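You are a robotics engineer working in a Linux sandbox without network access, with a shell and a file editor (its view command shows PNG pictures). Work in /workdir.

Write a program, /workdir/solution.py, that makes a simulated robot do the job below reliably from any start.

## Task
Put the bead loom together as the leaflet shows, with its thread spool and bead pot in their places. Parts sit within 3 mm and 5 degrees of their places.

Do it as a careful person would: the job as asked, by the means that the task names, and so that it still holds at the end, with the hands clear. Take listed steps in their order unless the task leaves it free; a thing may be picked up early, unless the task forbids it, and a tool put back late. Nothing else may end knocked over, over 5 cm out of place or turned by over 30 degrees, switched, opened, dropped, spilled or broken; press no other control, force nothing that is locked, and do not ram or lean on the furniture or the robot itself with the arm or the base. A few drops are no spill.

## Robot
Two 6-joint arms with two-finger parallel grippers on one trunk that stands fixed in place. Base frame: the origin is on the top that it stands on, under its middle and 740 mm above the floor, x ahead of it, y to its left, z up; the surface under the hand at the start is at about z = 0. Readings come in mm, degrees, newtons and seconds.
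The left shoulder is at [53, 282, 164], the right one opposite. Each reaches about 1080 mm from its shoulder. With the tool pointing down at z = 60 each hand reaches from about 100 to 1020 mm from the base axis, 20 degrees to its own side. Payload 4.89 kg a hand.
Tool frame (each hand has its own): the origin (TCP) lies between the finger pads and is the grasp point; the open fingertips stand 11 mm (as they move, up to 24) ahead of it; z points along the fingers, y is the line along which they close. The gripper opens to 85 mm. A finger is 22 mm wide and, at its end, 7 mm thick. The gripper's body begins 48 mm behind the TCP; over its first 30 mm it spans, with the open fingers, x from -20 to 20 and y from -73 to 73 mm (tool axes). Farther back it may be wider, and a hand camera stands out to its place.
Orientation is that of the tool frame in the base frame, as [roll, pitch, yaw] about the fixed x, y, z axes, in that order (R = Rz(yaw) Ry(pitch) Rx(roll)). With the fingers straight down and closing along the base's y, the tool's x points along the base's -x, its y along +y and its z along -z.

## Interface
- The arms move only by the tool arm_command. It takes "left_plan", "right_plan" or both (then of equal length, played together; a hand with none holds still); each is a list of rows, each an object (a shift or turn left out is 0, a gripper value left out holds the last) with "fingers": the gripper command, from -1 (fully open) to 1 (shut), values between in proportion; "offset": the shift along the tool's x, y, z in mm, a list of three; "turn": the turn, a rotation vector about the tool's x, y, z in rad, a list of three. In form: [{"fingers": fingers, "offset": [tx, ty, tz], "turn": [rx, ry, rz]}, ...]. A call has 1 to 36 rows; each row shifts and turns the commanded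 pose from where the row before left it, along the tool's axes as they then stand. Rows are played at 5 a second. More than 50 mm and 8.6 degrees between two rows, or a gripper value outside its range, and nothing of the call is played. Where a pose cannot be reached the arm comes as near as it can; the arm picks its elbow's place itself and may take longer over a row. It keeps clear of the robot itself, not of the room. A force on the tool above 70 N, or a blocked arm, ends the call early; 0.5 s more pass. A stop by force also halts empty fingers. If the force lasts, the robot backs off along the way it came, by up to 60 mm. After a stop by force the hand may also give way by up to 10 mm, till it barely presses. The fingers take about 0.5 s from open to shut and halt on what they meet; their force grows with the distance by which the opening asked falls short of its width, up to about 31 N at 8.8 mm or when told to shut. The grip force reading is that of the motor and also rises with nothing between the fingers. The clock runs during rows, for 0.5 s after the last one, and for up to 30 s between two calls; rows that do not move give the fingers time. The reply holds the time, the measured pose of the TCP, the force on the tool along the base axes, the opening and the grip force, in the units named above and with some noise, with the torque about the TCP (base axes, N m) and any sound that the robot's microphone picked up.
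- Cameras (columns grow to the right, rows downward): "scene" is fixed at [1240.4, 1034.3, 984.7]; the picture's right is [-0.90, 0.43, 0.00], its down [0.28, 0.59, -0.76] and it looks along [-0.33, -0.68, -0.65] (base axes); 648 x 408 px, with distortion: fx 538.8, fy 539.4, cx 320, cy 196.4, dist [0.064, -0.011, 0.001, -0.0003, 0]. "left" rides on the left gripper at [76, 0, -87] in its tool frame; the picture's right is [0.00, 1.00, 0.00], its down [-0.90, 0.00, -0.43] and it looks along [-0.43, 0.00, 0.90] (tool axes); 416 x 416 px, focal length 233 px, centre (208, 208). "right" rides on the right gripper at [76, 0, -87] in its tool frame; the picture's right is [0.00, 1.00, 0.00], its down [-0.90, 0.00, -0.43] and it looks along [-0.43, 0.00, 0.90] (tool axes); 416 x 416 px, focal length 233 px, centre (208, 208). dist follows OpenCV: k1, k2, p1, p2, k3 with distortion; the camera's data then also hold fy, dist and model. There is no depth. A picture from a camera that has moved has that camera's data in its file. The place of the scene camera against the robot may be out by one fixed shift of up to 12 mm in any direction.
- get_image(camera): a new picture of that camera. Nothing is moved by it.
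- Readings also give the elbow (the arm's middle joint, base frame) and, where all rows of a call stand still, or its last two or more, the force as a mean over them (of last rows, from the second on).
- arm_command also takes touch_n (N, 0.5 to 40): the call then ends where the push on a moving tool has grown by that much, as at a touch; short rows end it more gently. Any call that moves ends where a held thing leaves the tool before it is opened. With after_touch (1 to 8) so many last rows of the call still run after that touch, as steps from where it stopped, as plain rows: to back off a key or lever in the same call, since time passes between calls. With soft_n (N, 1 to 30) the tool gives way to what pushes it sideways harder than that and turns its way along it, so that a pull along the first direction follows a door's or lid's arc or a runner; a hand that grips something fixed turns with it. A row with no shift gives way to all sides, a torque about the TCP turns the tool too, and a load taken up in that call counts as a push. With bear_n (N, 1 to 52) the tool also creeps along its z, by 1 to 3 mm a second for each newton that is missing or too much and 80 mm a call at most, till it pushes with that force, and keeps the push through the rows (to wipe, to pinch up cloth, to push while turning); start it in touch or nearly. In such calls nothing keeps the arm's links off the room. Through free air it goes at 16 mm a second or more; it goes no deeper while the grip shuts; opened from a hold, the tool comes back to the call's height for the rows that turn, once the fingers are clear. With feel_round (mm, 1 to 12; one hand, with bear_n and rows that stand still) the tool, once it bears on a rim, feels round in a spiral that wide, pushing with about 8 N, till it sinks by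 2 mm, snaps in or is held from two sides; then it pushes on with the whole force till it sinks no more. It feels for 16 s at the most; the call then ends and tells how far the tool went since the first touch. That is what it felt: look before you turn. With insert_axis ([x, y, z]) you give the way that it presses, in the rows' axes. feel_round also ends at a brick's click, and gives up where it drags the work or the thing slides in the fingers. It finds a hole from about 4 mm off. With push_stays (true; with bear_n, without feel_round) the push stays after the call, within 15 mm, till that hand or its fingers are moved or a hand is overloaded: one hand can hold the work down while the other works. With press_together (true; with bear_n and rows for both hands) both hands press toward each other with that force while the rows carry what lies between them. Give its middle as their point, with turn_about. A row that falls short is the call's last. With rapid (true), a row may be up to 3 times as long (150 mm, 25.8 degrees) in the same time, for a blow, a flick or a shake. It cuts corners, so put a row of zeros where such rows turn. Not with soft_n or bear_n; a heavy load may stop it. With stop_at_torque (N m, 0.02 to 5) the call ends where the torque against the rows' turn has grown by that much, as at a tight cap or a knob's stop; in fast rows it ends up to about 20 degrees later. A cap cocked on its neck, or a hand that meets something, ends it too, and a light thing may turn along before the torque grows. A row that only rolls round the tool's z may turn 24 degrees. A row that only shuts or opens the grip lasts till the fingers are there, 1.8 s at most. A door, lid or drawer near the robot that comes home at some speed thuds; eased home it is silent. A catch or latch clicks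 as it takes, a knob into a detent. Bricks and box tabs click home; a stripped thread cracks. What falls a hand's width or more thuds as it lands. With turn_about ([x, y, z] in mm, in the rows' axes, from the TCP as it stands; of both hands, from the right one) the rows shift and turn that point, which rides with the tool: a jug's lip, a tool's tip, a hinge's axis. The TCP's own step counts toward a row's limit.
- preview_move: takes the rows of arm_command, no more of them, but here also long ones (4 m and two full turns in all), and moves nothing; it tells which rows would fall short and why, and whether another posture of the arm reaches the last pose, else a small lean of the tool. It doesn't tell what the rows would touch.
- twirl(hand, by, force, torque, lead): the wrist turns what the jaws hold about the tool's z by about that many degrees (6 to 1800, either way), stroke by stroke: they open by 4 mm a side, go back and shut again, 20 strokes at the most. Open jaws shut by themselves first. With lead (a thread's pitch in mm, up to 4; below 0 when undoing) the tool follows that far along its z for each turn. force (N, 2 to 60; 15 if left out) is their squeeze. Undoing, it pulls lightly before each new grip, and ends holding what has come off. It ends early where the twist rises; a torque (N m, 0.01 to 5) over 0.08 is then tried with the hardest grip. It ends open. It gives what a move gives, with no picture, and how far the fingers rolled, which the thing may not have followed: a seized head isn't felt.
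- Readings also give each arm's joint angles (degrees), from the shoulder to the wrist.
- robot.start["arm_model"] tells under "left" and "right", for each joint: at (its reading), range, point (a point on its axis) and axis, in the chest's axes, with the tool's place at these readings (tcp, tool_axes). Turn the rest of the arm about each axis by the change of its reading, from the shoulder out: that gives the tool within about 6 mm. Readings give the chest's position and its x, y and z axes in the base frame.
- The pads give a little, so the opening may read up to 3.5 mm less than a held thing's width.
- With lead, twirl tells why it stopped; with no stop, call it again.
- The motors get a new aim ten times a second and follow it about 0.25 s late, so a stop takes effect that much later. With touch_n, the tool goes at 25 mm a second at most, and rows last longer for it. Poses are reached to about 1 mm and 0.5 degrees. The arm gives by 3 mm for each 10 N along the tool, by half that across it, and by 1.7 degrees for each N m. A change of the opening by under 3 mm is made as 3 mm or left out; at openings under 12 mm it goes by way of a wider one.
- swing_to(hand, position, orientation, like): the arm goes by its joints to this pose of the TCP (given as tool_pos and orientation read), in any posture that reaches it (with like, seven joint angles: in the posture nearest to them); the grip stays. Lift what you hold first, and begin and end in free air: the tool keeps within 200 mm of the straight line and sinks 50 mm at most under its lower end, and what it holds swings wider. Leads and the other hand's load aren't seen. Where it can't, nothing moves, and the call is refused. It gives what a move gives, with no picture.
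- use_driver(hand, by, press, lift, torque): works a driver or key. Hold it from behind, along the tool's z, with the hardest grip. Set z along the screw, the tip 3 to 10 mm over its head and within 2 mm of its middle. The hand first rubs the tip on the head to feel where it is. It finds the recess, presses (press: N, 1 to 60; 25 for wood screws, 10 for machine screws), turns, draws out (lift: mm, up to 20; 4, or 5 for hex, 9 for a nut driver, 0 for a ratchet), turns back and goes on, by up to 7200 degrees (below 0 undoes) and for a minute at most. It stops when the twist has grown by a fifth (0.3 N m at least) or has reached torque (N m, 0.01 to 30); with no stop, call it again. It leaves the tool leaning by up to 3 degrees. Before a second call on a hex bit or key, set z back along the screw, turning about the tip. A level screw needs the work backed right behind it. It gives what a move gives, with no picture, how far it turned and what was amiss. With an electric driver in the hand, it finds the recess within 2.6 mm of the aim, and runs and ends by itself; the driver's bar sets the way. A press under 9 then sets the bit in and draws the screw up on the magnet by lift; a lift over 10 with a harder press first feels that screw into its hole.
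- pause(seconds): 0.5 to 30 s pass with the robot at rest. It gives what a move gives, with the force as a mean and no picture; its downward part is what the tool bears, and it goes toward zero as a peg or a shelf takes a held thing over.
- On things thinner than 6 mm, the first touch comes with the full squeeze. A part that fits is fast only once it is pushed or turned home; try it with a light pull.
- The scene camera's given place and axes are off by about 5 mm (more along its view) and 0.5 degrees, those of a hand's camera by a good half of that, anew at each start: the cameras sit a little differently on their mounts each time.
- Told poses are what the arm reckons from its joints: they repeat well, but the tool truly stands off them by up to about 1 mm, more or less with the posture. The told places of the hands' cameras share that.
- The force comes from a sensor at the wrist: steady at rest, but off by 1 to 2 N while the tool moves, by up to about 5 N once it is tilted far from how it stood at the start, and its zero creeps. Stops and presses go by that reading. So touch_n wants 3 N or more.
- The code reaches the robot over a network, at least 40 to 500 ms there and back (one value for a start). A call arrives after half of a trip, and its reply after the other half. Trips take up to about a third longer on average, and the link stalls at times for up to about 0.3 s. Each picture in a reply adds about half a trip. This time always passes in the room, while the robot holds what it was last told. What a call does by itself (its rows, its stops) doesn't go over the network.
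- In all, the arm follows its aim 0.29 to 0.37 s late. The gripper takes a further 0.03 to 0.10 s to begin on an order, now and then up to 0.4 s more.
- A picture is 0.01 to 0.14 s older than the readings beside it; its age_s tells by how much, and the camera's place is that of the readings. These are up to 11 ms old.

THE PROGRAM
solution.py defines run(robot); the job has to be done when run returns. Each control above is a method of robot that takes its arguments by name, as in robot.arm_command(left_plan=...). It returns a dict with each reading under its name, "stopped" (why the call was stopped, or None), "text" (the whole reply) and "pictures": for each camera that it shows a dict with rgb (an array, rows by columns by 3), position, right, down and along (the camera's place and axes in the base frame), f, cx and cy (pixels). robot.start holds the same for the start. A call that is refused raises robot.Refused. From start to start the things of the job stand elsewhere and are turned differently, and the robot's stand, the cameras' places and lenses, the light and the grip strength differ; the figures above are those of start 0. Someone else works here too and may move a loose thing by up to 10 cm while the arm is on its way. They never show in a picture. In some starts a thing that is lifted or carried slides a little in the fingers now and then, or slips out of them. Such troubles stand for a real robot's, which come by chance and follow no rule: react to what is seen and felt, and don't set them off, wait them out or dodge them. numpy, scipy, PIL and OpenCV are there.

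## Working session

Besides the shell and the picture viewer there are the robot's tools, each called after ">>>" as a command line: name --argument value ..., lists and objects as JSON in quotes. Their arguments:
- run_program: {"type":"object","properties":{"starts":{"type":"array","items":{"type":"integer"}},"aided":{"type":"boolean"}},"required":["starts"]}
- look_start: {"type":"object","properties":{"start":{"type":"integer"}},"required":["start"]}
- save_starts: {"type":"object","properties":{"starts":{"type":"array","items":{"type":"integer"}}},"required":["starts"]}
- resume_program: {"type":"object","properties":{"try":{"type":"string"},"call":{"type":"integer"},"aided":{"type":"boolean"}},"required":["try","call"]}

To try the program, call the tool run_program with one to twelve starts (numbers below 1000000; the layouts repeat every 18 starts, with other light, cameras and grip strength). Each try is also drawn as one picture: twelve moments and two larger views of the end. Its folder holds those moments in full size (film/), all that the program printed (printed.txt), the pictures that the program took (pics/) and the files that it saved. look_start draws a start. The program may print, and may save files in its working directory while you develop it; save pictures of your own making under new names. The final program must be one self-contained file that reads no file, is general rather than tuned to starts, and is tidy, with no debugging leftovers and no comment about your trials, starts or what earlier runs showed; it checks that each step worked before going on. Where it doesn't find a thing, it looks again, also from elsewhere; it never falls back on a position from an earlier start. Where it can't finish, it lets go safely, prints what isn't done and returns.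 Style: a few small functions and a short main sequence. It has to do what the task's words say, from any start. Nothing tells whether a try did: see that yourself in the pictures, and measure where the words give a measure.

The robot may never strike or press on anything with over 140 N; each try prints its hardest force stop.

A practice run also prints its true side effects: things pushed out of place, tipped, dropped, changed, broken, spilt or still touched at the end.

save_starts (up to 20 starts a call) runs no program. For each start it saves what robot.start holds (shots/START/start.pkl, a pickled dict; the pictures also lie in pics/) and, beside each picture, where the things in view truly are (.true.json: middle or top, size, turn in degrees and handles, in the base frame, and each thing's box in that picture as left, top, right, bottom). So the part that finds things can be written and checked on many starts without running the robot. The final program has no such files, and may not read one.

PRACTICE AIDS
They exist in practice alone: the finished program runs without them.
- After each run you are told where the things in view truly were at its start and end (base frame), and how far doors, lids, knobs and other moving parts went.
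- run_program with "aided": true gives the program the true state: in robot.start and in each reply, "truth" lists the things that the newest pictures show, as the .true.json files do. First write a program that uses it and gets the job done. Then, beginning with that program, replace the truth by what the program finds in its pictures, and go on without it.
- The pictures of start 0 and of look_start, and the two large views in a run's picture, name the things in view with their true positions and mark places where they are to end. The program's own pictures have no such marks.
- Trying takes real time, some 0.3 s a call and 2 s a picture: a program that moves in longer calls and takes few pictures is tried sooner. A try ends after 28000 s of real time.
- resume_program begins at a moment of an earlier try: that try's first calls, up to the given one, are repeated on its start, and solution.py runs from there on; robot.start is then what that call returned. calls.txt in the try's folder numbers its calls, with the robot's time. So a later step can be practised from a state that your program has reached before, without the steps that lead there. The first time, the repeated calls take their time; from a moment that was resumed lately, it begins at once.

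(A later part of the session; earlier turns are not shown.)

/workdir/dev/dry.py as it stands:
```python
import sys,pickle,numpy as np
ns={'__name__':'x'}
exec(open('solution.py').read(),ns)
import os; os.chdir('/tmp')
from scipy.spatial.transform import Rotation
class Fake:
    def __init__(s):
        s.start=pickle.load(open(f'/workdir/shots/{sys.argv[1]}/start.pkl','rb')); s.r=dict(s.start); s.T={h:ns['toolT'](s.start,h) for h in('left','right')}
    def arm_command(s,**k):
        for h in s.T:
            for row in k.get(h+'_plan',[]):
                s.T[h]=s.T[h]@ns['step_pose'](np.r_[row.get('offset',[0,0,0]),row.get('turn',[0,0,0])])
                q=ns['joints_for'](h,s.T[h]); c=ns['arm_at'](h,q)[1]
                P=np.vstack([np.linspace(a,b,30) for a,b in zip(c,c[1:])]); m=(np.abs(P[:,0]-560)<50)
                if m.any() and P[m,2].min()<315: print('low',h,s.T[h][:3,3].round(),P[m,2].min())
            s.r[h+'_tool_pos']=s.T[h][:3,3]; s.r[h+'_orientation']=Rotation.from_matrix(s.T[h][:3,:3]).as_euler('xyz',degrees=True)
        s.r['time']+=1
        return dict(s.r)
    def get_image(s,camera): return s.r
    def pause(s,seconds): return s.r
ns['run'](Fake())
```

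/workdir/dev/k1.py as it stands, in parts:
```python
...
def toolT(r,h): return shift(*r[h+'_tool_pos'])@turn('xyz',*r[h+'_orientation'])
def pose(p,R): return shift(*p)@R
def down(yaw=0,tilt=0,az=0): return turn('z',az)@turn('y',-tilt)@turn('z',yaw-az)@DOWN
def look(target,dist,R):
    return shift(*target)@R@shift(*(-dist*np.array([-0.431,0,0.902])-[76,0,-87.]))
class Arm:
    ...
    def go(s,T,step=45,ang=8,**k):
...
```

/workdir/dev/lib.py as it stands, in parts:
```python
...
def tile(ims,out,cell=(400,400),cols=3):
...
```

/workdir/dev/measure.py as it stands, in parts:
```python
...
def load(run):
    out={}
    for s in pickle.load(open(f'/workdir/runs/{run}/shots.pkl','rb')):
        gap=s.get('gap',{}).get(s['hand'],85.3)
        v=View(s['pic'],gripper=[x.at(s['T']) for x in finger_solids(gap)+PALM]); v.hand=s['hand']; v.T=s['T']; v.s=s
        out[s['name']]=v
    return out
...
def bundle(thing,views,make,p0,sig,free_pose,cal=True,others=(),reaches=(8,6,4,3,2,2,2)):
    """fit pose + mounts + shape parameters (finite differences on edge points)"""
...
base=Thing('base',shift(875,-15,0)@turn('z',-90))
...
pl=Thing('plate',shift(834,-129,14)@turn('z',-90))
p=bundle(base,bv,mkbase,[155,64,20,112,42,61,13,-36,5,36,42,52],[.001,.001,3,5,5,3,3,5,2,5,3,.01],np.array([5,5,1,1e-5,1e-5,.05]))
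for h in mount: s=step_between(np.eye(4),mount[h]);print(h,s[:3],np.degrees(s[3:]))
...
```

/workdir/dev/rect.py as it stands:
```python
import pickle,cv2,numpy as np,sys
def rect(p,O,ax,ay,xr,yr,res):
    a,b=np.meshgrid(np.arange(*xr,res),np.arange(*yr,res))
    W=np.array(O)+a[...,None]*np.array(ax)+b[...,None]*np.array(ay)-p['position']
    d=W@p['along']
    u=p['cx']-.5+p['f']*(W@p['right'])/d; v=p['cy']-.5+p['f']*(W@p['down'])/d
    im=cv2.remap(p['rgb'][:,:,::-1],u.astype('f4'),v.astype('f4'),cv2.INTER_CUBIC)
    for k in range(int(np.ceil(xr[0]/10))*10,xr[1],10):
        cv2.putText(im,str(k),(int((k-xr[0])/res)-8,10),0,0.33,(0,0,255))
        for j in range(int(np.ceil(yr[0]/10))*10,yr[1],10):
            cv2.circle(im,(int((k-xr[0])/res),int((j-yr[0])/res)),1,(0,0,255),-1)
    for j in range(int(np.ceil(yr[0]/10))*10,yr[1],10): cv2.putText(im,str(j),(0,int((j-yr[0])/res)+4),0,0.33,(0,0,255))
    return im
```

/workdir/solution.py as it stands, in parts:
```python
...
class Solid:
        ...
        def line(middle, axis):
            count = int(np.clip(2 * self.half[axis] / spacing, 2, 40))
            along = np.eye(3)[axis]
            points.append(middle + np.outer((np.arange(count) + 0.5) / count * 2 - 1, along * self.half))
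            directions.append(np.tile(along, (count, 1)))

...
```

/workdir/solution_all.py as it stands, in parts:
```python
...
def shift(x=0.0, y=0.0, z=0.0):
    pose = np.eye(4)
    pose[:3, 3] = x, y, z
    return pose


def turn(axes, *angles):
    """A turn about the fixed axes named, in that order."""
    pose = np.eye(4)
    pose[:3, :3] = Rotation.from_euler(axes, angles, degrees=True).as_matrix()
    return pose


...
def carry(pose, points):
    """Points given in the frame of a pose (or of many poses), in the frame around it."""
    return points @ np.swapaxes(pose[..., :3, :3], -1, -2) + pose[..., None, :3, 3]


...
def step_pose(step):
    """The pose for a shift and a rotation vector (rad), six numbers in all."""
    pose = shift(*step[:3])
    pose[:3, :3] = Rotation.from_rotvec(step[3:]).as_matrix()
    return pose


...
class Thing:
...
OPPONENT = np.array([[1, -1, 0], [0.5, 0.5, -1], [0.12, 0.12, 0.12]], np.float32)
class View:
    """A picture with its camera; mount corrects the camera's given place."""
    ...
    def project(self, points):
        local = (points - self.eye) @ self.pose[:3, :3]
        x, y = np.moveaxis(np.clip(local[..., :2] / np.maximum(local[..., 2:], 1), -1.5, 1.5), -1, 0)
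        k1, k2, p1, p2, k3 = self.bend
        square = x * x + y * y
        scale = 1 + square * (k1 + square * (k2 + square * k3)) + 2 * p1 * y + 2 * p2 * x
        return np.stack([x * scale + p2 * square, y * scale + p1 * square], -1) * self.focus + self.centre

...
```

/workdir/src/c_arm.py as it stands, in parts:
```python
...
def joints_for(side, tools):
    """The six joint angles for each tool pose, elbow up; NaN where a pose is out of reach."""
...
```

View /workdir/v/a.png

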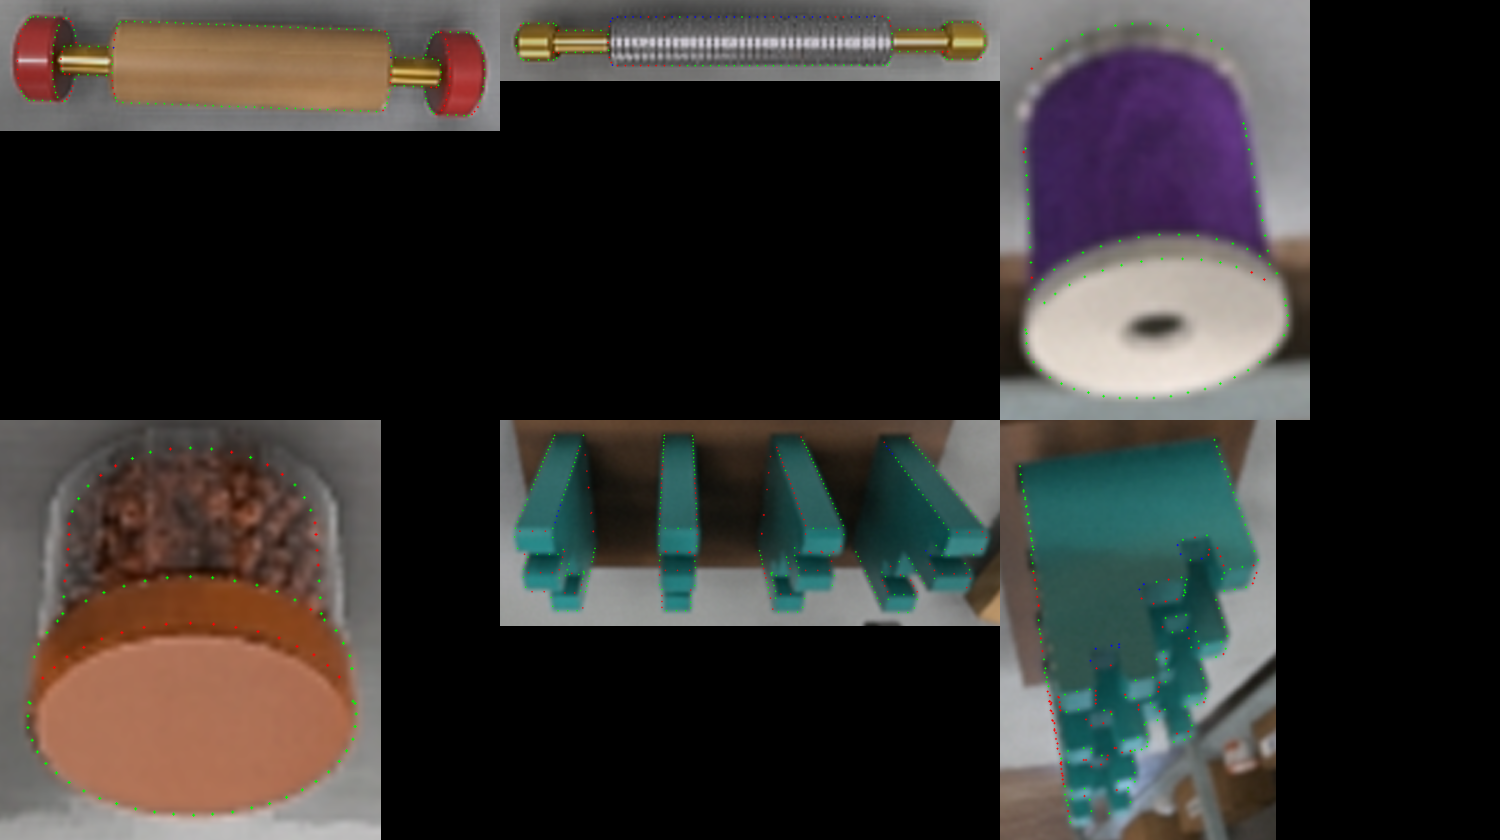

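```bash
cd /workdir/dev; python3 - <<'E' 2>&1 | tail -40
s=open('measure.py').read()
exec(s[:s.index("p=bundle(base")])
import io,contextlib
def q(*a,**k):
    with contextlib.redirect_stdout(io.StringIO()): return bundle(*a,**k)
q(base,bv,mkbase,[155,64,20,112,42,61,13,-36,5,36,42,52],[.001,.001,3,5,5,3,3,5,2,5,3,.01],np.array([5,5,1,1e-5,1e-5,.05]))
for gam in (1,2.2):
    print('gamma',gam)
    for v in bv:
        v.tones=(160*(v.rgb/160)**gam/gam).astype('f4')@OPPONENT.T
    out={'left':[],'right':[]}
    for v in bv:
        b=Thing('base',base.pose.copy())
        p=q(b,[v],mkbase,[155,64,20,112,42,61,13,-36,5,36,42,52],[2,2,3,.001,.001,3,3,5,2,5,3,2],np.array([5,5,5,.02,.02,.05]),False,reaches=(3,2,2,2))
        out[v.hand].append(p)
    print('L W top sx sy sl sw px pd wx wd ph')
    for h in out: print(h,np.median(out[h],0),np.std(out[h],0))
E
```

```text
gamma 1
L W top sx sy sl sw px pd wx wd ph
left [154.9   63.8   19.32 112.    42.    60.69  12.61 -36.07   5.32  35.65  41.44  51.97] [0.57 0.27 1.01 0.   0.   0.73 0.12 0.48 0.11 0.38 0.28 0.16]
right [155.1   63.92  19.96 112.    42.    60.22  12.21 -36.09   4.46  36.05  41.2   51.94] [0.46 0.09 1.65 0.   0.   0.17 0.15 0.41 0.17 0.29 0.07 0.19]
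gamma 2.2
L W top sx sy sl sw px pd wx wd ph
left [154.71  63.66  19.84 112.    42.    60.88  12.83 -35.98   4.71  35.46  41.73  51.98] [0.5  0.3  0.4  0.   0.   0.7  0.11 0.92 0.61 0.36 0.25 0.16]
right [154.85  63.72  19.56 112.    42.    60.77  12.6  -36.57   4.89  35.9   41.69  52.05] [0.09 0.09 0.66 0.   0.   0.14 0.13 0.68 0.39 0.23 0.19 0.15]
```

```bash
cd /workdir/dev; cat > t1.py <<'E'
from lib import *
import json
from rect import rect
ims=[]
def wire(v,T,segs,sc):
    for a,b in segs:
        p=(v.project(carry(T,np.array([a,b],float)))+.5)*sc-.5
        cv2.line(im,tuple(p[0].round().astype(int).tolist()),tuple(p[1].round().astype(int).tolist()),(0,0,255),1)
d=124-96.5
segs=[((-210,-96.5,0),(210,-96.5,0)),((-210,96.5,0),(210,96.5,0)),((-210,d,265),(210,d,265))]
for s in(-1,1): segs+=[((s*210,-96.5,0),(s*210,96.5,0)),((s*210,-96.5,0),(s*210,d,265)),((s*126,90,0),(s*126,-96.5+124*.75,265*.75))]
for st,cam,box_ in((2,'scene',(220,20,600,340)),(0,'right',(0,50,416,300))):
    S=pickle.load(open(f'../shots/{st}/start.pkl','rb'))
    v=View(S['pictures'][cam]); sc=2
    im=cv2.resize(S['pictures'][cam]['rgb'][:,:,::-1],None,fx=sc,fy=sc,interpolation=cv2.INTER_CUBIC)
    for t in json.load(open(f'../shots/{st}/pics/000_scene.true.json'))['things']:
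        if t['name']=='leaflet': wire(v,shift(*t['centre'][:2],0)@turn('z',t['yaw']),segs,sc)
    ims.append(im[box_[1]*sc:box_[3]*sc,box_[0]*sc:box_[2]*sc])
A={s['name']:s for s in pickle.load(open('../runs/003_start4/shots.pkl','rb'))}
p=dict(A['rest']['pic']); v=View(p,step_pose(np.r_[1.8,-1.1,-3,np.radians([0,-.33,.35])]))
p.update(position=v.eye,right=v.pose[:3,0],down=v.pose[:3,1],along=v.pose[:3,2])
T=turn('z',106)
for z in (6,23): ims.append(rect(p,(944,293,z),T[:3,0],T[:3,1],(-105,105),(-65,65),0.3))
tile(ims,'../v/a.png',(700,480),2)
import collections
c=collections.Counter()
for s in range(18):
    S=pickle.load(open(f'../shots/{s}/start.pkl','rb'))
    for k,p in S['pictures'].items(): c[k,tuple(sorted(p)),p.get('model'),p['cx'] if k!='scene' else 0]+=1
print(c)
E
python3 t1.py
```

```text
Counter({('scene', ('age_s', 'along', 'cx', 'cy', 'dist', 'down', 'f', 'fy', 'model', 'position', 'rgb', 'right'), 'radial', 0): 18, ('right', ('age_s', 'along', 'cx', 'cy', 'down', 'f', 'position', 'rgb', 'right'), None, 208.0): 18, ('left', ('age_s', 'along', 'cx', 'cy', 'down', 'f', 'position', 'rgb', 'right'), None, 208.0): 18})
```

View /workdir/v/a.png

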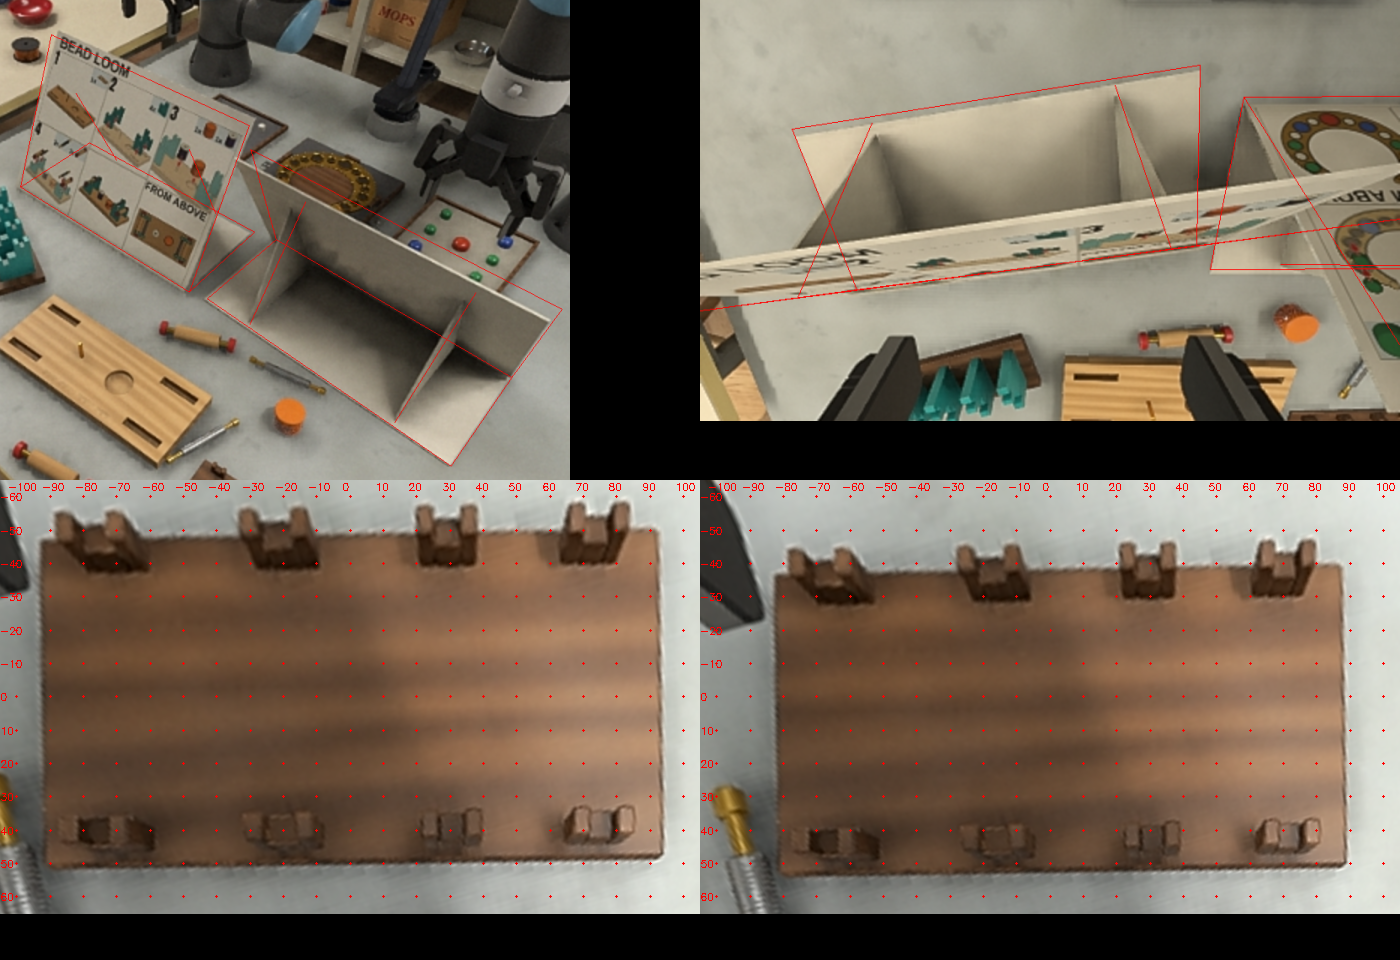

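```bash
cd /workdir; cat > dev/x4.py <<'E'
def run(robot):
    shots=[]
    A={h:Arm(robot,h) for h in('left','right')}
    def last(): return max(A['left'].last,A['right'].last,key=lambda r:r['time'])
    def snap(cam,name):
        r=robot.get_image(camera=cam)
        shots.append(dict(name=name,hand=cam,pic=r['pictures'][cam],T=None if cam=='scene' else toolT(last(),cam),truth=r.get('truth')))
    for h,a in A.items():
        T=a.T.copy();T[2,3]=430;a.go(T)
    for h,a in A.items():
        s=1 if h=='left' else -1
        a.go(pose([500,s*260,430],down(0)));snap(h,'lf0'+h)
    snap('scene','scene')
    base=[t for sh in shots for t in sh['truth'] if t['name']=='loom base'][0]
    for h,a in A.items():
        s=1 if h=='left' else -1
        a.go(pose([690,s*260,360],down(0,-15,0)));snap(h,'lf1'+h)
        for i,(x,y,z,t) in enumerate([(800,480,250,0),(860,430,220,15),(800,270,250,0),(860,200,220,15),(790,50,250,0),(840,-20,220,15)]):
            a.go(pose([x,s*y,z],down(0,t,0)));snap(h,'ov%d'%i+h)
        bx,by=base['centre'][:2]
        az=np.degrees(np.arctan2(by-s*380,bx-60))
        for i,yaw in enumerate((0,80,-80,150)):
            for t in range(0,40,5):
                T=look([bx-20,by+s*30,20],230,down(az+yaw*(1 if h=='left' else -1),t,az))
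                q=joints_for(h,T)
                if np.isfinite(q).all() and q[2]>35: break
            else: continue
            a.go(T);snap(h,'cal%d'%i+h)
        a.go(pose([750,s*250,300],down(0)))
        a.go(pose([480,s*450,430],down(0)))
    pickle.dump(shots,open('shots.pkl','wb'))
E
cat src/a_geo.py src/c_arm.py dev/k1.py dev/x4.py > solution.py
python3 - <<'E'
s=open('/workdir/dev/dry.py').read()
s=s.replace("    def get_image(s,camera): return s.r","    def get_image(s,camera):\n        import json\n        return dict(s.r,truth=json.load(open(f'/workdir/shots/{sys.argv[1]}/pics/000_scene.true.json'))['things'])")
open('/workdir/dev/dry.py','w').write(s)
E
for s in 0 1 3 8 12 14 17; do python3 dev/dry.py $s 2>&1 | tail -3; wc -l log.txt; done
```

```text
30 log.txt
30 log.txt
30 log.txt
30 log.txt
30 log.txt
30 log.txt
30 log.txt
```

>>> run_program --starts '[18,19,20,21,22,23,24,25,26,27,28,29]' --aided true

```text
start 18: the program ran to its end; ended at 92 s after 55 calls; force stops 0; side effects: none; picture: runs/006_start18/film.png
truly, at the start (base frame, mm): loom base middle [843.0, -49.0, 26.0], turned 89.0 degrees; notched side plate middle [826.0, -401.0, 46.0], turned 17.0 degrees; notched side plate middle [812.0, -357.0, 46.0], turned 17.0 degrees; notched side plate middle [799.0, -313.0, 46.0], turned 17.0 degrees; notched side plate middle [785.0, -269.0, 46.0], turned 17.0 degrees; wooden roller middle [971.0, 188.0, 17.0], turned 125.0 degrees; steel warp bar middle [958.0, 419.0, 6.0], turned -44.0 degrees; wooden roller middle [739.0, -46.0, 11.0], turned -175.0 degrees; steel warp bar middle [790.0, 210.0, 6.0], turned -104.0 degrees; purple thread spool middle [999.0, -105.0, 19.0], turned -143.0 degrees; orange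 bead pot middle [711.0, 85.0, 18.0], turned 65.0 degrees; leaflet middle [554.0, 185.0, 133.0], turned -90.0 degrees; jump ring wire spool middle [400.0, -770.0, 75.0], turned 180.0 degrees; red sorting dish middle [270.0, -910.0, 76.0], turned 180.0 degrees; white gemstone middle [305.0, -343.0, 12.0], turned -90.0 degrees; roller rest middle [925.0, 227.0, 12.0], turned 92.0 degrees
truly, at the end (base frame, mm): loom base middle [843.0, -49.0, 26.0], turned 89.0 degrees; notched side plate middle [826.0, -401.0, 46.0], turned 17.0 degrees; notched side plate middle [812.0, -357.0, 46.0], turned 17.0 degrees; notched side plate middle [799.0, -313.0, 46.0], turned 17.0 degrees; notched side plate middle [785.0, -269.0, 46.0], turned 17.0 degrees; wooden roller middle [971.0, 188.0, 17.0], turned 125.0 degrees; steel warp bar middle [958.0, 419.0, 6.0], turned -44.0 degrees; wooden roller middle [739.0, -46.0, 11.0], turned -175.0 degrees; steel warp bar middle [790.0, 210.0, 6.0], turned -104.0 degrees; purple thread spool middle [999.0, -105.0, 19.0], turned -143.0 degrees; orange bead pot middle [711.0, 85.0, 18.0], turned 65.0 degrees; leaflet middle [553.0, -268.0, 133.0], turned 98.0 degrees; leaflet middle [554.0, 185.0, 133.0], turned -90.0 degrees

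start 19: the program ran to its end; ended at 95 s after 55 calls; force stops 0; side effects: none; picture: runs/006_start19/film.png
truly, at the start (base frame, mm): loom base middle [772.0, 48.0, 26.0], turned -92.0 degrees; notched side plate middle [857.0, -290.0, 46.0], turned -11.0 degrees; notched side plate middle [866.0, -245.0, 46.0], turned -11.0 degrees; notched side plate middle [874.0, -200.0, 46.0], turned -11.0 degrees; notched side plate middle [883.0, -154.0, 46.0], turned -11.0 degrees; wooden roller middle [1028.0, 185.0, 11.0], turned 165.0 degrees; steel warp bar middle [915.0, 81.0, 6.0], turned 176.0 degrees; wooden roller middle [924.0, 238.0, 22.0], turned 89.0 degrees; steel warp bar middle [919.0, 380.0, 8.0], turned 46.0 degrees; purple thread spool middle [768.0, -259.0, 19.0], turned -132.0 degrees; orange bead pot middle [722.0, 256.0, 18.0], turned -24.0 degrees; leaflet middle [572.0, -303.0, 133.0], turned 85.0 degrees; leaflet middle [554.0, 185.0, 133.0], turned -90.0 degrees; slotted stand middle [870.0, -222.0, 8.0], turned 79.0 degrees; large stone tray middle [250.0, 222.0, 6.0], turned -90.0 degrees
truly, at the end (base frame, mm): loom base middle [772.0, 48.0, 26.0], turned -92.0 degrees; notched side plate middle [857.0, -290.0, 46.0], turned -11.0 degrees; notched side plate middle [866.0, -245.0, 46.0], turned -11.0 degrees; notched side plate middle [874.0, -200.0, 46.0], turned -11.0 degrees; notched side plate middle [883.0, -154.0, 46.0], turned -11.0 degrees; wooden roller middle [1028.0, 185.0, 11.0], turned 165.0 degrees; steel warp bar middle [915.0, 81.0, 6.0], turned 176.0 degrees; wooden roller middle [924.0, 238.0, 22.0], turned 89.0 degrees; steel warp bar middle [919.0, 380.0, 8.0], turned 46.0 degrees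; purple thread spool middle [768.0, -259.0, 19.0], turned -132.0 degrees; orange bead pot middle [722.0, 256.0, 18.0], turned -24.0 degrees; leaflet middle [572.0, -303.0, 133.0], turned 85.0 degrees; leaflet middle [554.0, 185.0, 133.0], turned -90.0 degrees

start 20: the program ran to its end; ended at 88 s after 55 calls; force stops 0; side effects: none; picture: runs/006_start20/film.png
truly, at the start (base frame, mm): loom base middle [870.0, 11.0, 26.0], turned 95.0 degrees; notched side plate middle [778.0, -358.0, 46.0], turned -23.0 degrees; notched side plate middle [796.0, -316.0, 46.0], turned -23.0 degrees; notched side plate middle [814.0, -274.0, 46.0], turned -23.0 degrees; notched side plate middle [831.0, -231.0, 46.0], turned -23.0 degrees; wooden roller middle [1016.0, 76.0, 11.0], turned 13.0 degrees; steel warp bar middle [682.0, 211.0, 6.0], turned -167.0 degrees; wooden roller middle [722.0, 72.0, 11.0], turned 25.0 degrees; steel warp bar middle [848.0, 190.0, 6.0], turned 75.0 degrees; purple thread spool middle [930.0, -363.0, 19.0], turned 145.0 degrees; orange bead pot middle [746.0, 256.0, 18.0], turned -80.0 degrees; leaflet middle [554.0, 235.0, 133.0], turned -90.0 degrees; jump ring wire spool middle [400.0, -720.0, 75.0], turned 180.0 degrees; blue gemstone middle [308.0, 217.0, 13.0], turned -90.0 degrees; red sorting dish middle [270.0, -860.0, 76.0], turned 180.0 degrees; green gemstone middle [308.0, 324.0, 12.0], turned -90.0 degrees
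truly, at the end (base frame, mm): loom base middle [870.0, 11.0, 26.0], turned 95.0 degrees; notched side plate middle [778.0, -358.0, 46.0], turned -23.0 degrees; notched side plate middle [796.0, -316.0, 46.0], turned -23.0 degrees; notched side plate middle [814.0, -274.0, 46.0], turned -23.0 degrees; notched side plate middle [831.0, -231.0, 46.0], turned -23.0 degrees; wooden roller middle [1016.0, 76.0, 11.0], turned 13.0 degrees; steel warp bar middle [682.0, 211.0, 6.0], turned -167.0 degrees; wooden roller middle [722.0, 72.0, 11.0], turned 25.0 degrees; steel warp bar middle [848.0, 190.0, 6.0], turned 75.0 degrees; purple thread spool middle [930.0, -363.0, 19.0], turned 145.0 degrees; orange bead pot middle [746.0, 256.0, 18.0], turned -80.0 degrees; leaflet middle [554.0, 235.0, 133.0], turned -90.0 degrees; leaflet middle [575.0, -221.0, 133.0], turned 93.0 degrees

start 21: the program ran to its end; ended at 95 s after 55 calls; force stops 0; side effects: none; picture: runs/006_start21/film.png
truly, at the start (base frame, mm): loom base middle [843.0, -47.0, 26.0], turned 90.0 degrees; notched side plate middle [980.0, -391.0, 46.0], turned 34.0 degrees; notched side plate middle [955.0, -353.0, 46.0], turned 34.0 degrees; notched side plate middle [929.0, -315.0, 46.0], turned 34.0 degrees; notched side plate middle [903.0, -277.0, 46.0], turned 34.0 degrees; wooden roller middle [997.0, -39.0, 11.0], turned -103.0 degrees; steel warp bar middle [911.0, 202.0, 12.0], turned -176.0 degrees; wooden roller middle [747.0, 311.0, 11.0], turned -171.0 degrees; steel warp bar middle [939.0, 412.0, 6.0], turned 59.0 degrees; purple thread spool middle [764.0, -273.0, 19.0], turned -132.0 degrees; orange bead pot middle [769.0, 172.0, 18.0], turned 142.0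 degrees; leaflet middle [554.0, 185.0, 133.0], turned -90.0 degrees; jump ring wire spool middle [400.0, -770.0, 75.0], turned 180.0 degrees; green gemstone middle [308.0, 274.0, 12.0], turned -90.0 degrees; blue gemstone middle [308.0, 167.0, 13.0], turned -90.0 degrees; green gemstone middle [250.0, 277.0, 12.0], turned -90.0 degrees
truly, at the end (base frame, mm): loom base middle [843.0, -47.0, 26.0], turned 90.0 degrees; notched side plate middle [980.0, -391.0, 46.0], turned 34.0 degrees; notched side plate middle [955.0, -353.0, 46.0], turned 34.0 degrees; notched side plate middle [929.0, -315.0, 46.0], turned 34.0 degrees; notched side plate middle [903.0, -277.0, 46.0], turned 34.0 degrees; wooden roller middle [997.0, -39.0, 11.0], turned -103.0 degrees; steel warp bar middle [911.0, 202.0, 12.0], turned -176.0 degrees; wooden roller middle [747.0, 311.0, 11.0], turned -171.0 degrees; steel warp bar middle [939.0, 412.0, 6.0], turned 59.0 degrees; purple thread spool middle [764.0, -273.0, 19.0], turned -132.0 degrees; orange bead pot middle [769.0, 172.0, 18.0], turned 142.0 degrees; leaflet middle [550.0, -265.0, 133.0], turned 96.0 degrees; leaflet middle [554.0, 185.0, 133.0], turned -90.0 degrees

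start 22: the program ran to its end; ended at 97 s after 55 calls; force stops 0; side effects: none; picture: runs/006_start22/film.png
truly, at the start (base frame, mm): loom base middle [875.0, -15.0, 26.0], turned -90.0 degrees; notched side plate middle [934.0, -385.0, 46.0], turned 18.0 degrees; notched side plate middle [920.0, -341.0, 46.0], turned 18.0 degrees; notched side plate middle [906.0, -297.0, 46.0], turned 18.0 degrees; notched side plate middle [892.0, -254.0, 46.0], turned 18.0 degrees; wooden roller middle [794.0, 337.0, 11.0], turned 78.0 degrees; steel warp bar middle [894.0, 182.0, 6.0], turned -90.0 degrees; wooden roller middle [793.0, 267.0, 11.0], turned -82.0 degrees; steel warp bar middle [868.0, 440.0, 6.0], turned -73.0 degrees; purple thread spool middle [1023.0, -231.0, 19.0], turned 141.0 degrees; orange bead pot middle [747.0, 198.0, 18.0], turned 24.0 degrees; leaflet middle [554.0, 235.0, 133.0], turned -90.0 degrees; jump ring wire spool middle [400.0, -720.0, 75.0], turned 180.0 degrees; blue gemstone middle [308.0, 217.0, 13.0], turned -90.0 degrees; red sorting dish middle [270.0, -860.0, 76.0], turned 180.0 degrees; jar lid middle [500.0, -940.0, 128.0], turned 180.0 degrees
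truly, at the end (base frame, mm): loom base middle [875.0, -15.0, 26.0], turned -90.0 degrees; notched side plate middle [934.0, -385.0, 46.0], turned 18.0 degrees; notched side plate middle [920.0, -341.0, 46.0], turned 18.0 degrees; notched side plate middle [906.0, -297.0, 46.0], turned 18.0 degrees; notched side plate middle [892.0, -254.0, 46.0], turned 18.0 degrees; wooden roller middle [794.0, 337.0, 11.0], turned 78.0 degrees; steel warp bar middle [894.0, 182.0, 6.0], turned -90.0 degrees; wooden roller middle [793.0, 267.0, 11.0], turned -82.0 degrees; steel warp bar middle [868.0, 440.0, 6.0], turned -73.0 degrees; purple thread spool middle [1023.0, -231.0, 19.0], turned 141.0 degrees; orange bead pot middle [747.0, 198.0, 18.0], turned 24.0 degrees; leaflet middle [537.0, -260.0, 133.0], turned 106.0 degrees; leaflet middle [554.0, 235.0, 133.0], turned -90.0 degrees

start 23: the program ran to its end; ended at 110 s after 55 calls; force stops 0; side effects: none; picture: runs/006_start23/film.png
truly, at the start (base frame, mm): loom base middle [826.0, 49.0, 26.0], turned 100.0 degrees; notched side plate middle [857.0, -327.0, 46.0], turned 9.0 degrees; notched side plate middle [850.0, -282.0, 46.0], turned 9.0 degrees; notched side plate middle [843.0, -236.0, 46.0], turned 9.0 degrees; notched side plate middle [835.0, -191.0, 46.0], turned 9.0 degrees; wooden roller middle [984.0, 34.0, 11.0], turned 44.0 degrees; steel warp bar middle [991.0, 285.0, 6.0], turned -38.0 degrees; wooden roller middle [930.0, 551.0, 12.0], turned 104.0 degrees; steel warp bar middle [824.0, 463.0, 6.0], turned -24.0 degrees; purple thread spool middle [699.0, 36.0, 19.0], turned 159.0 degrees; orange bead pot middle [833.0, 327.0, 18.0], turned -25.0 degrees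; jump ring wire spool middle [400.0, -670.0, 75.0], turned 180.0 degrees; green gemstone middle [308.0, 374.0, 12.0], turned -90.0 degrees; red sorting dish middle [270.0, -810.0, 76.0], turned 180.0 degrees; green gemstone middle [250.0, 377.0, 12.0], turned -90.0 degrees; jar lid middle [500.0, -890.0, 128.0], turned 180.0 degrees
truly, at the end (base frame, mm): loom base middle [826.0, 49.0, 26.0], turned 100.0 degrees; notched side plate middle [857.0, -327.0, 46.0], turned 9.0 degrees; notched side plate middle [850.0, -282.0, 46.0], turned 9.0 degrees; notched side plate middle [843.0, -236.0, 46.0], turned 9.0 degrees; notched side plate middle [835.0, -191.0, 46.0], turned 9.0 degrees; wooden roller middle [984.0, 34.0, 11.0], turned 44.0 degrees; steel warp bar middle [991.0, 285.0, 6.0], turned -38.0 degrees; wooden roller middle [930.0, 551.0, 12.0], turned 104.0 degrees; steel warp bar middle [824.0, 463.0, 6.0], turned -24.0 degrees; purple thread spool middle [699.0, 36.0, 19.0], turned 159.0 degrees; orange bead pot middle [833.0, 327.0, 18.0], turned -25.0 degrees; leaflet middle [554.0, 285.0, 133.0], turned -90.0 degrees; jump ring wire spool middle [400.0, -670.0, 75.0], turned 180.0 degrees; leaflet middle [527.0, -200.0, 133.0], turned 87.0 degrees

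start 24: the program ran to its end; ended at 90 s after 55 calls; force stops 0; side effects: none; picture: runs/006_start24/film.png
truly, at the start (base frame, mm): loom base middle [834.0, -77.0, 26.0], turned 79.0 degrees; notched side plate middle [811.0, -447.0, 46.0], turned 4.0 degrees; notched side plate middle [807.0, -401.0, 46.0], turned 4.0 degrees; notched side plate middle [803.0, -355.0, 46.0], turned 4.0 degrees; notched side plate middle [800.0, -309.0, 46.0], turned 4.0 degrees; wooden roller middle [979.0, -69.0, 11.0], turned -156.0 degrees; steel warp bar middle [752.0, 262.0, 6.0], turned -159.0 degrees; wooden roller middle [1001.0, 51.0, 11.0], turned -64.0 degrees; steel warp bar middle [887.0, 334.0, 6.0], turned -98.0 degrees; purple thread spool middle [841.0, -562.0, 19.0], turned 11.0 degrees; orange bead pot middle [824.0, 201.0, 18.0], turned -111.0 degrees; leaflet middle [554.0, 135.0, 133.0], turned -90.0 degrees; jump ring wire spool middle [400.0, -820.0, 75.0], turned 180.0 degrees; green gemstone middle [308.0, 224.0, 12.0], turned -90.0 degrees; blue gemstone middle [308.0, 117.0, 13.0], turned -90.0 degrees; green gemstone middle [250.0, 227.0, 12.0], turned -90.0 degrees
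truly, at the end (base frame, mm): loom base middle [834.0, -77.0, 26.0], turned 79.0 degrees; notched side plate middle [811.0, -447.0, 46.0], turned 4.0 degrees; notched side plate middle [807.0, -401.0, 46.0], turned 4.0 degrees; notched side plate middle [803.0, -355.0, 46.0], turned 4.0 degrees; notched side plate middle [800.0, -309.0, 46.0], turned 4.0 degrees; wooden roller middle [979.0, -69.0, 11.0], turned -156.0 degrees; steel warp bar middle [752.0, 262.0, 6.0], turned -159.0 degrees; wooden roller middle [1001.0, 51.0, 11.0], turned -64.0 degrees; steel warp bar middle [887.0, 334.0, 6.0], turned -98.0 degrees; purple thread spool middle [841.0, -562.0, 19.0], turned 11.0 degrees; orange bead pot middle [824.0, 201.0, 18.0], turned -111.0 degrees; leaflet middle [540.0, -339.0, 133.0], turned 86.0 degrees

start 25: the program ran to its end; ended at 90 s after 55 calls; force stops 0; side effects: none; picture: runs/006_start25/film.png
truly, at the start (base frame, mm): loom base middle [836.0, -90.0, 26.0], turned 90.0 degrees; notched side plate middle [962.0, -429.0, 46.0], turned 35.0 degrees; notched side plate middle [936.0, -392.0, 46.0], turned 35.0 degrees; notched side plate middle [909.0, -354.0, 46.0], turned 35.0 degrees; notched side plate middle [883.0, -316.0, 46.0], turned 35.0 degrees; wooden roller middle [975.0, 31.0, 11.0], turned -141.0 degrees; steel warp bar middle [930.0, 124.0, 12.0], turned -93.0 degrees; wooden roller middle [726.0, 80.0, 11.0], turned 165.0 degrees; steel warp bar middle [819.0, 321.0, 6.0], turned 24.0 degrees; purple thread spool middle [742.0, -395.0, 19.0], turned -2.0 degrees; orange bead pot middle [703.0, -175.0, 18.0], turned -6.0 degrees; leaflet middle [526.0, -325.0, 133.0], turned 88.0 degrees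; leaflet middle [554.0, 135.0, 133.0], turned -90.0 degrees; red gemstone middle [250.0, 172.0, 14.0], turned -90.0 degrees; large stone tray middle [250.0, 172.0, 6.0], turned -90.0 degrees; green gemstone middle [250.0, 116.0, 12.0], turned -90.0 degrees
truly, at the end (base frame, mm): loom base middle [836.0, -90.0, 26.0], turned 90.0 degrees; notched side plate middle [962.0, -429.0, 46.0], turned 35.0 degrees; notched side plate middle [936.0, -392.0, 46.0], turned 35.0 degrees; notched side plate middle [909.0, -354.0, 46.0], turned 35.0 degrees; notched side plate middle [883.0, -316.0, 46.0], turned 35.0 degrees; wooden roller middle [975.0, 31.0, 11.0], turned -141.0 degrees; steel warp bar middle [930.0, 124.0, 12.0], turned -93.0 degrees; wooden roller middle [726.0, 80.0, 11.0], turned 165.0 degrees; steel warp bar middle [819.0, 321.0, 6.0], turned 24.0 degrees; purple thread spool middle [742.0, -395.0, 19.0], turned -2.0 degrees; orange bead pot middle [703.0, -175.0, 18.0], turned -6.0 degrees; leaflet middle [526.0, -325.0, 133.0], turned 88.0 degrees

start 26: the program ran to its end; ended at 91 s after 55 calls; force stops 0; side effects: none; picture: runs/006_start26/film.png
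truly, at the start (base frame, mm): loom base middle [896.0, -28.0, 26.0], turned 176.0 degrees; notched side plate middle [903.0, -288.0, 46.0], turned 15.0 degrees; notched side plate middle [891.0, -244.0, 46.0], turned 15.0 degrees; notched side plate middle [879.0, -200.0, 46.0], turned 15.0 degrees; notched side plate middle [867.0, -155.0, 46.0], turned 15.0 degrees; wooden roller middle [769.0, 248.0, 11.0], turned -131.0 degrees; steel warp bar middle [871.0, 481.0, 6.0], turned -31.0 degrees; wooden roller middle [969.0, 482.0, 11.0], turned -144.0 degrees; steel warp bar middle [712.0, 374.0, 6.0], turned 4.0 degrees; purple thread spool middle [863.0, -413.0, 19.0], turned 34.0 degrees; orange bead pot middle [825.0, 375.0, 18.0], turned -79.0 degrees; leaflet middle [515.0, -184.0, 133.0], turned 87.0 degrees; leaflet middle [554.0, 285.0, 133.0], turned -90.0 degrees; blue gemstone middle [308.0, 267.0, 13.0], turned -90.0 degrees; small stone tray middle [250.0, -202.0, 6.0], turned -90.0 degrees; green gemstone middle [308.0, 374.0, 12.0], turned -90.0 degrees
truly, at the end (base frame, mm): loom base middle [896.0, -28.0, 26.0], turned 176.0 degrees; notched side plate middle [903.0, -288.0, 46.0], turned 15.0 degrees; notched side plate middle [891.0, -244.0, 46.0], turned 15.0 degrees; notched side plate middle [879.0, -200.0, 46.0], turned 15.0 degrees; notched side plate middle [867.0, -155.0, 46.0], turned 15.0 degrees; wooden roller middle [769.0, 248.0, 11.0], turned -131.0 degrees; steel warp bar middle [871.0, 481.0, 6.0], turned -31.0 degrees; wooden roller middle [969.0, 482.0, 11.0], turned -144.0 degrees; steel warp bar middle [712.0, 374.0, 6.0], turned 4.0 degrees; purple thread spool middle [863.0, -413.0, 19.0], turned 34.0 degrees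; orange bead pot middle [825.0, 375.0, 18.0], turned -79.0 degrees; leaflet middle [554.0, 285.0, 133.0], turned -90.0 degrees; jump ring wire spool middle [400.0, -670.0, 75.0], turned -180.0 degrees; leaflet middle [515.0, -184.0, 133.0], turned 87.0 degrees

start 27: the program ran to its end; ended at 97 s after 55 calls; force stops 0; side effects: none; picture: runs/006_start27/film.png
truly, at the start (base frame, mm): loom base middle [838.0, 16.0, 26.0], turned 91.0 degrees; notched side plate middle [852.0, -360.0, 46.0], turned 9.0 degrees; notched side plate middle [845.0, -314.0, 46.0], turned 9.0 degrees; notched side plate middle [838.0, -269.0, 46.0], turned 9.0 degrees; notched side plate middle [831.0, -224.0, 46.0], turned 9.0 degrees; wooden roller middle [984.0, 99.0, 11.0], turned 167.0 degrees; steel warp bar middle [841.0, 286.0, 6.0], turned -180.0 degrees; wooden roller middle [970.0, 421.0, 15.0], turned -18.0 degrees; steel warp bar middle [719.0, 292.0, 6.0], turned -7.0 degrees; purple thread spool middle [728.0, 35.0, 19.0], turned -143.0 degrees; orange bead pot middle [970.0, -24.0, 18.0], turned -58.0 degrees; leaflet middle [563.0, -232.0, 133.0], turned 81.0 degrees; leaflet middle [554.0, 235.0, 133.0], turned -90.0 degrees; green gemstone middle [308.0, 324.0, 12.0], turned -90.0 degrees; slotted stand middle [842.0, -292.0, 8.0], turned 99.0 degrees; large stone tray middle [250.0, 272.0, 6.0], turned -90.0 degrees
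truly, at the end (base frame, mm): loom base middle [838.0, 16.0, 26.0], turned 91.0 degrees; notched side plate middle [852.0, -360.0, 46.0], turned 9.0 degrees; notched side plate middle [845.0, -314.0, 46.0], turned 9.0 degrees; notched side plate middle [838.0, -269.0, 46.0], turned 9.0 degrees; notched side plate middle [831.0, -224.0, 46.0], turned 9.0 degrees; wooden roller middle [984.0, 99.0, 11.0], turned 167.0 degrees; steel warp bar middle [841.0, 286.0, 6.0], turned -180.0 degrees; wooden roller middle [970.0, 421.0, 15.0], turned -18.0 degrees; steel warp bar middle [719.0, 292.0, 6.0], turned -7.0 degrees; purple thread spool middle [728.0, 35.0, 19.0], turned -143.0 degrees; orange bead pot middle [970.0, -24.0, 18.0], turned -58.0 degrees; leaflet middle [554.0, 235.0, 133.0], turned -90.0 degrees; leaflet middle [563.0, -232.0, 133.0], turned 81.0 degrees

start 28: the program ran to its end; ended at 84 s after 55 calls; force stops 0; side effects: none; picture: runs/006_start28/film.png
truly, at the start (base frame, mm): loom base middle [885.0, -34.0, 26.0], turned -133.0 degrees; notched side plate middle [881.0, -442.0, 46.0], turned -11.0 degrees; notched side plate middle [890.0, -397.0, 46.0], turned -11.0 degrees; notched side plate middle [898.0, -352.0, 46.0], turned -11.0 degrees; notched side plate middle [907.0, -307.0, 46.0], turned -11.0 degrees; wooden roller middle [943.0, 179.0, 22.0], turned 85.0 degrees; steel warp bar middle [959.0, 413.0, 6.0], turned 30.0 degrees; wooden roller middle [770.0, 316.0, 11.0], turned 27.0 degrees; steel warp bar middle [885.0, 288.0, 10.0], turned 38.0 degrees; purple thread spool middle [793.0, -234.0, 19.0], turned 65.0 degrees; orange bead pot middle [704.0, 184.0, 18.0], turned 161.0 degrees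; leaflet middle [518.0, -285.0, 133.0], turned 79.0 degrees; leaflet middle [554.0, 185.0, 133.0], turned -90.0 degrees; white gemstone middle [305.0, -268.0, 12.0], turned -90.0 degrees; roller rest middle [950.0, 248.0, 12.0], turned 85.0 degrees; white gemstone middle [250.0, -257.0, 12.0], turned -90.0 degrees
truly, at the end (base frame, mm): loom base middle [885.0, -34.0, 26.0], turned -133.0 degrees; notched side plate middle [881.0, -442.0, 46.0], turned -11.0 degrees; notched side plate middle [890.0, -397.0, 46.0], turned -11.0 degrees; notched side plate middle [898.0, -352.0, 46.0], turned -11.0 degrees; notched side plate middle [907.0, -307.0, 46.0], turned -11.0 degrees; wooden roller middle [943.0, 179.0, 22.0], turned 85.0 degrees; steel warp bar middle [959.0, 413.0, 6.0], turned 30.0 degrees; wooden roller middle [770.0, 316.0, 11.0], turned 27.0 degrees; steel warp bar middle [885.0, 288.0, 10.0], turned 38.0 degrees; purple thread spool middle [793.0, -234.0, 19.0], turned 65.0 degrees; orange bead pot middle [704.0, 184.0, 18.0], turned 161.0 degrees; leaflet middle [518.0, -285.0, 133.0], turned 79.0 degrees; leaflet middle [554.0, 185.0, 133.0], turned -90.0 degrees

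start 29: the program ran to its end; ended at 106 s after 55 calls; force stops 0; side effects: none; picture: runs/006_start29/film.png
truly, at the start (base frame, mm): loom base middle [821.0, -89.0, 26.0], turned 97.0 degrees; notched side plate middle [961.0, -477.0, 46.0], turned 26.0 degrees; notched side plate middle [942.0, -436.0, 46.0], turned 26.0 degrees; notched side plate middle [922.0, -394.0, 46.0], turned 26.0 degrees; notched side plate middle [902.0, -353.0, 46.0], turned 26.0 degrees; wooden roller middle [739.0, 220.0, 11.0], turned -120.0 degrees; steel warp bar middle [934.0, 353.0, 6.0], turned -117.0 degrees; wooden roller middle [989.0, 37.0, 11.0], turned -82.0 degrees; steel warp bar middle [858.0, 210.0, 12.0], turned 49.0 degrees; purple thread spool middle [996.0, -215.0, 19.0], turned -109.0 degrees; orange bead pot middle [804.0, 127.0, 18.0], turned -81.0 degrees; leaflet middle [554.0, 135.0, 133.0], turned -90.0 degrees; jump ring wire spool middle [400.0, -820.0, 75.0], turned 180.0 degrees; green gemstone middle [308.0, 224.0, 12.0], turned -90.0 degrees; blue gemstone middle [308.0, 117.0, 13.0], turned -90.0 degrees; red gemstone middle [250.0, 172.0, 14.0], turned -90.0 degrees
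truly, at the end (base frame, mm): loom base middle [821.0, -89.0, 26.0], turned 97.0 degrees; notched side plate middle [961.0, -477.0, 46.0], turned 26.0 degrees; notched side plate middle [942.0, -436.0, 46.0], turned 26.0 degrees; notched side plate middle [922.0, -394.0, 46.0], turned 26.0 degrees; notched side plate middle [902.0, -353.0, 46.0], turned 26.0 degrees; wooden roller middle [739.0, 220.0, 11.0], turned -120.0 degrees; steel warp bar middle [934.0, 353.0, 6.0], turned -117.0 degrees; wooden roller middle [989.0, 37.0, 11.0], turned -82.0 degrees; steel warp bar middle [858.0, 210.0, 12.0], turned 49.0 degrees; purple thread spool middle [996.0, -215.0, 19.0], turned -109.0 degrees; orange bead pot middle [804.0, 127.0, 18.0], turned -81.0 degrees; leaflet middle [534.0, -322.0, 133.0], turned 91.0 degrees
```

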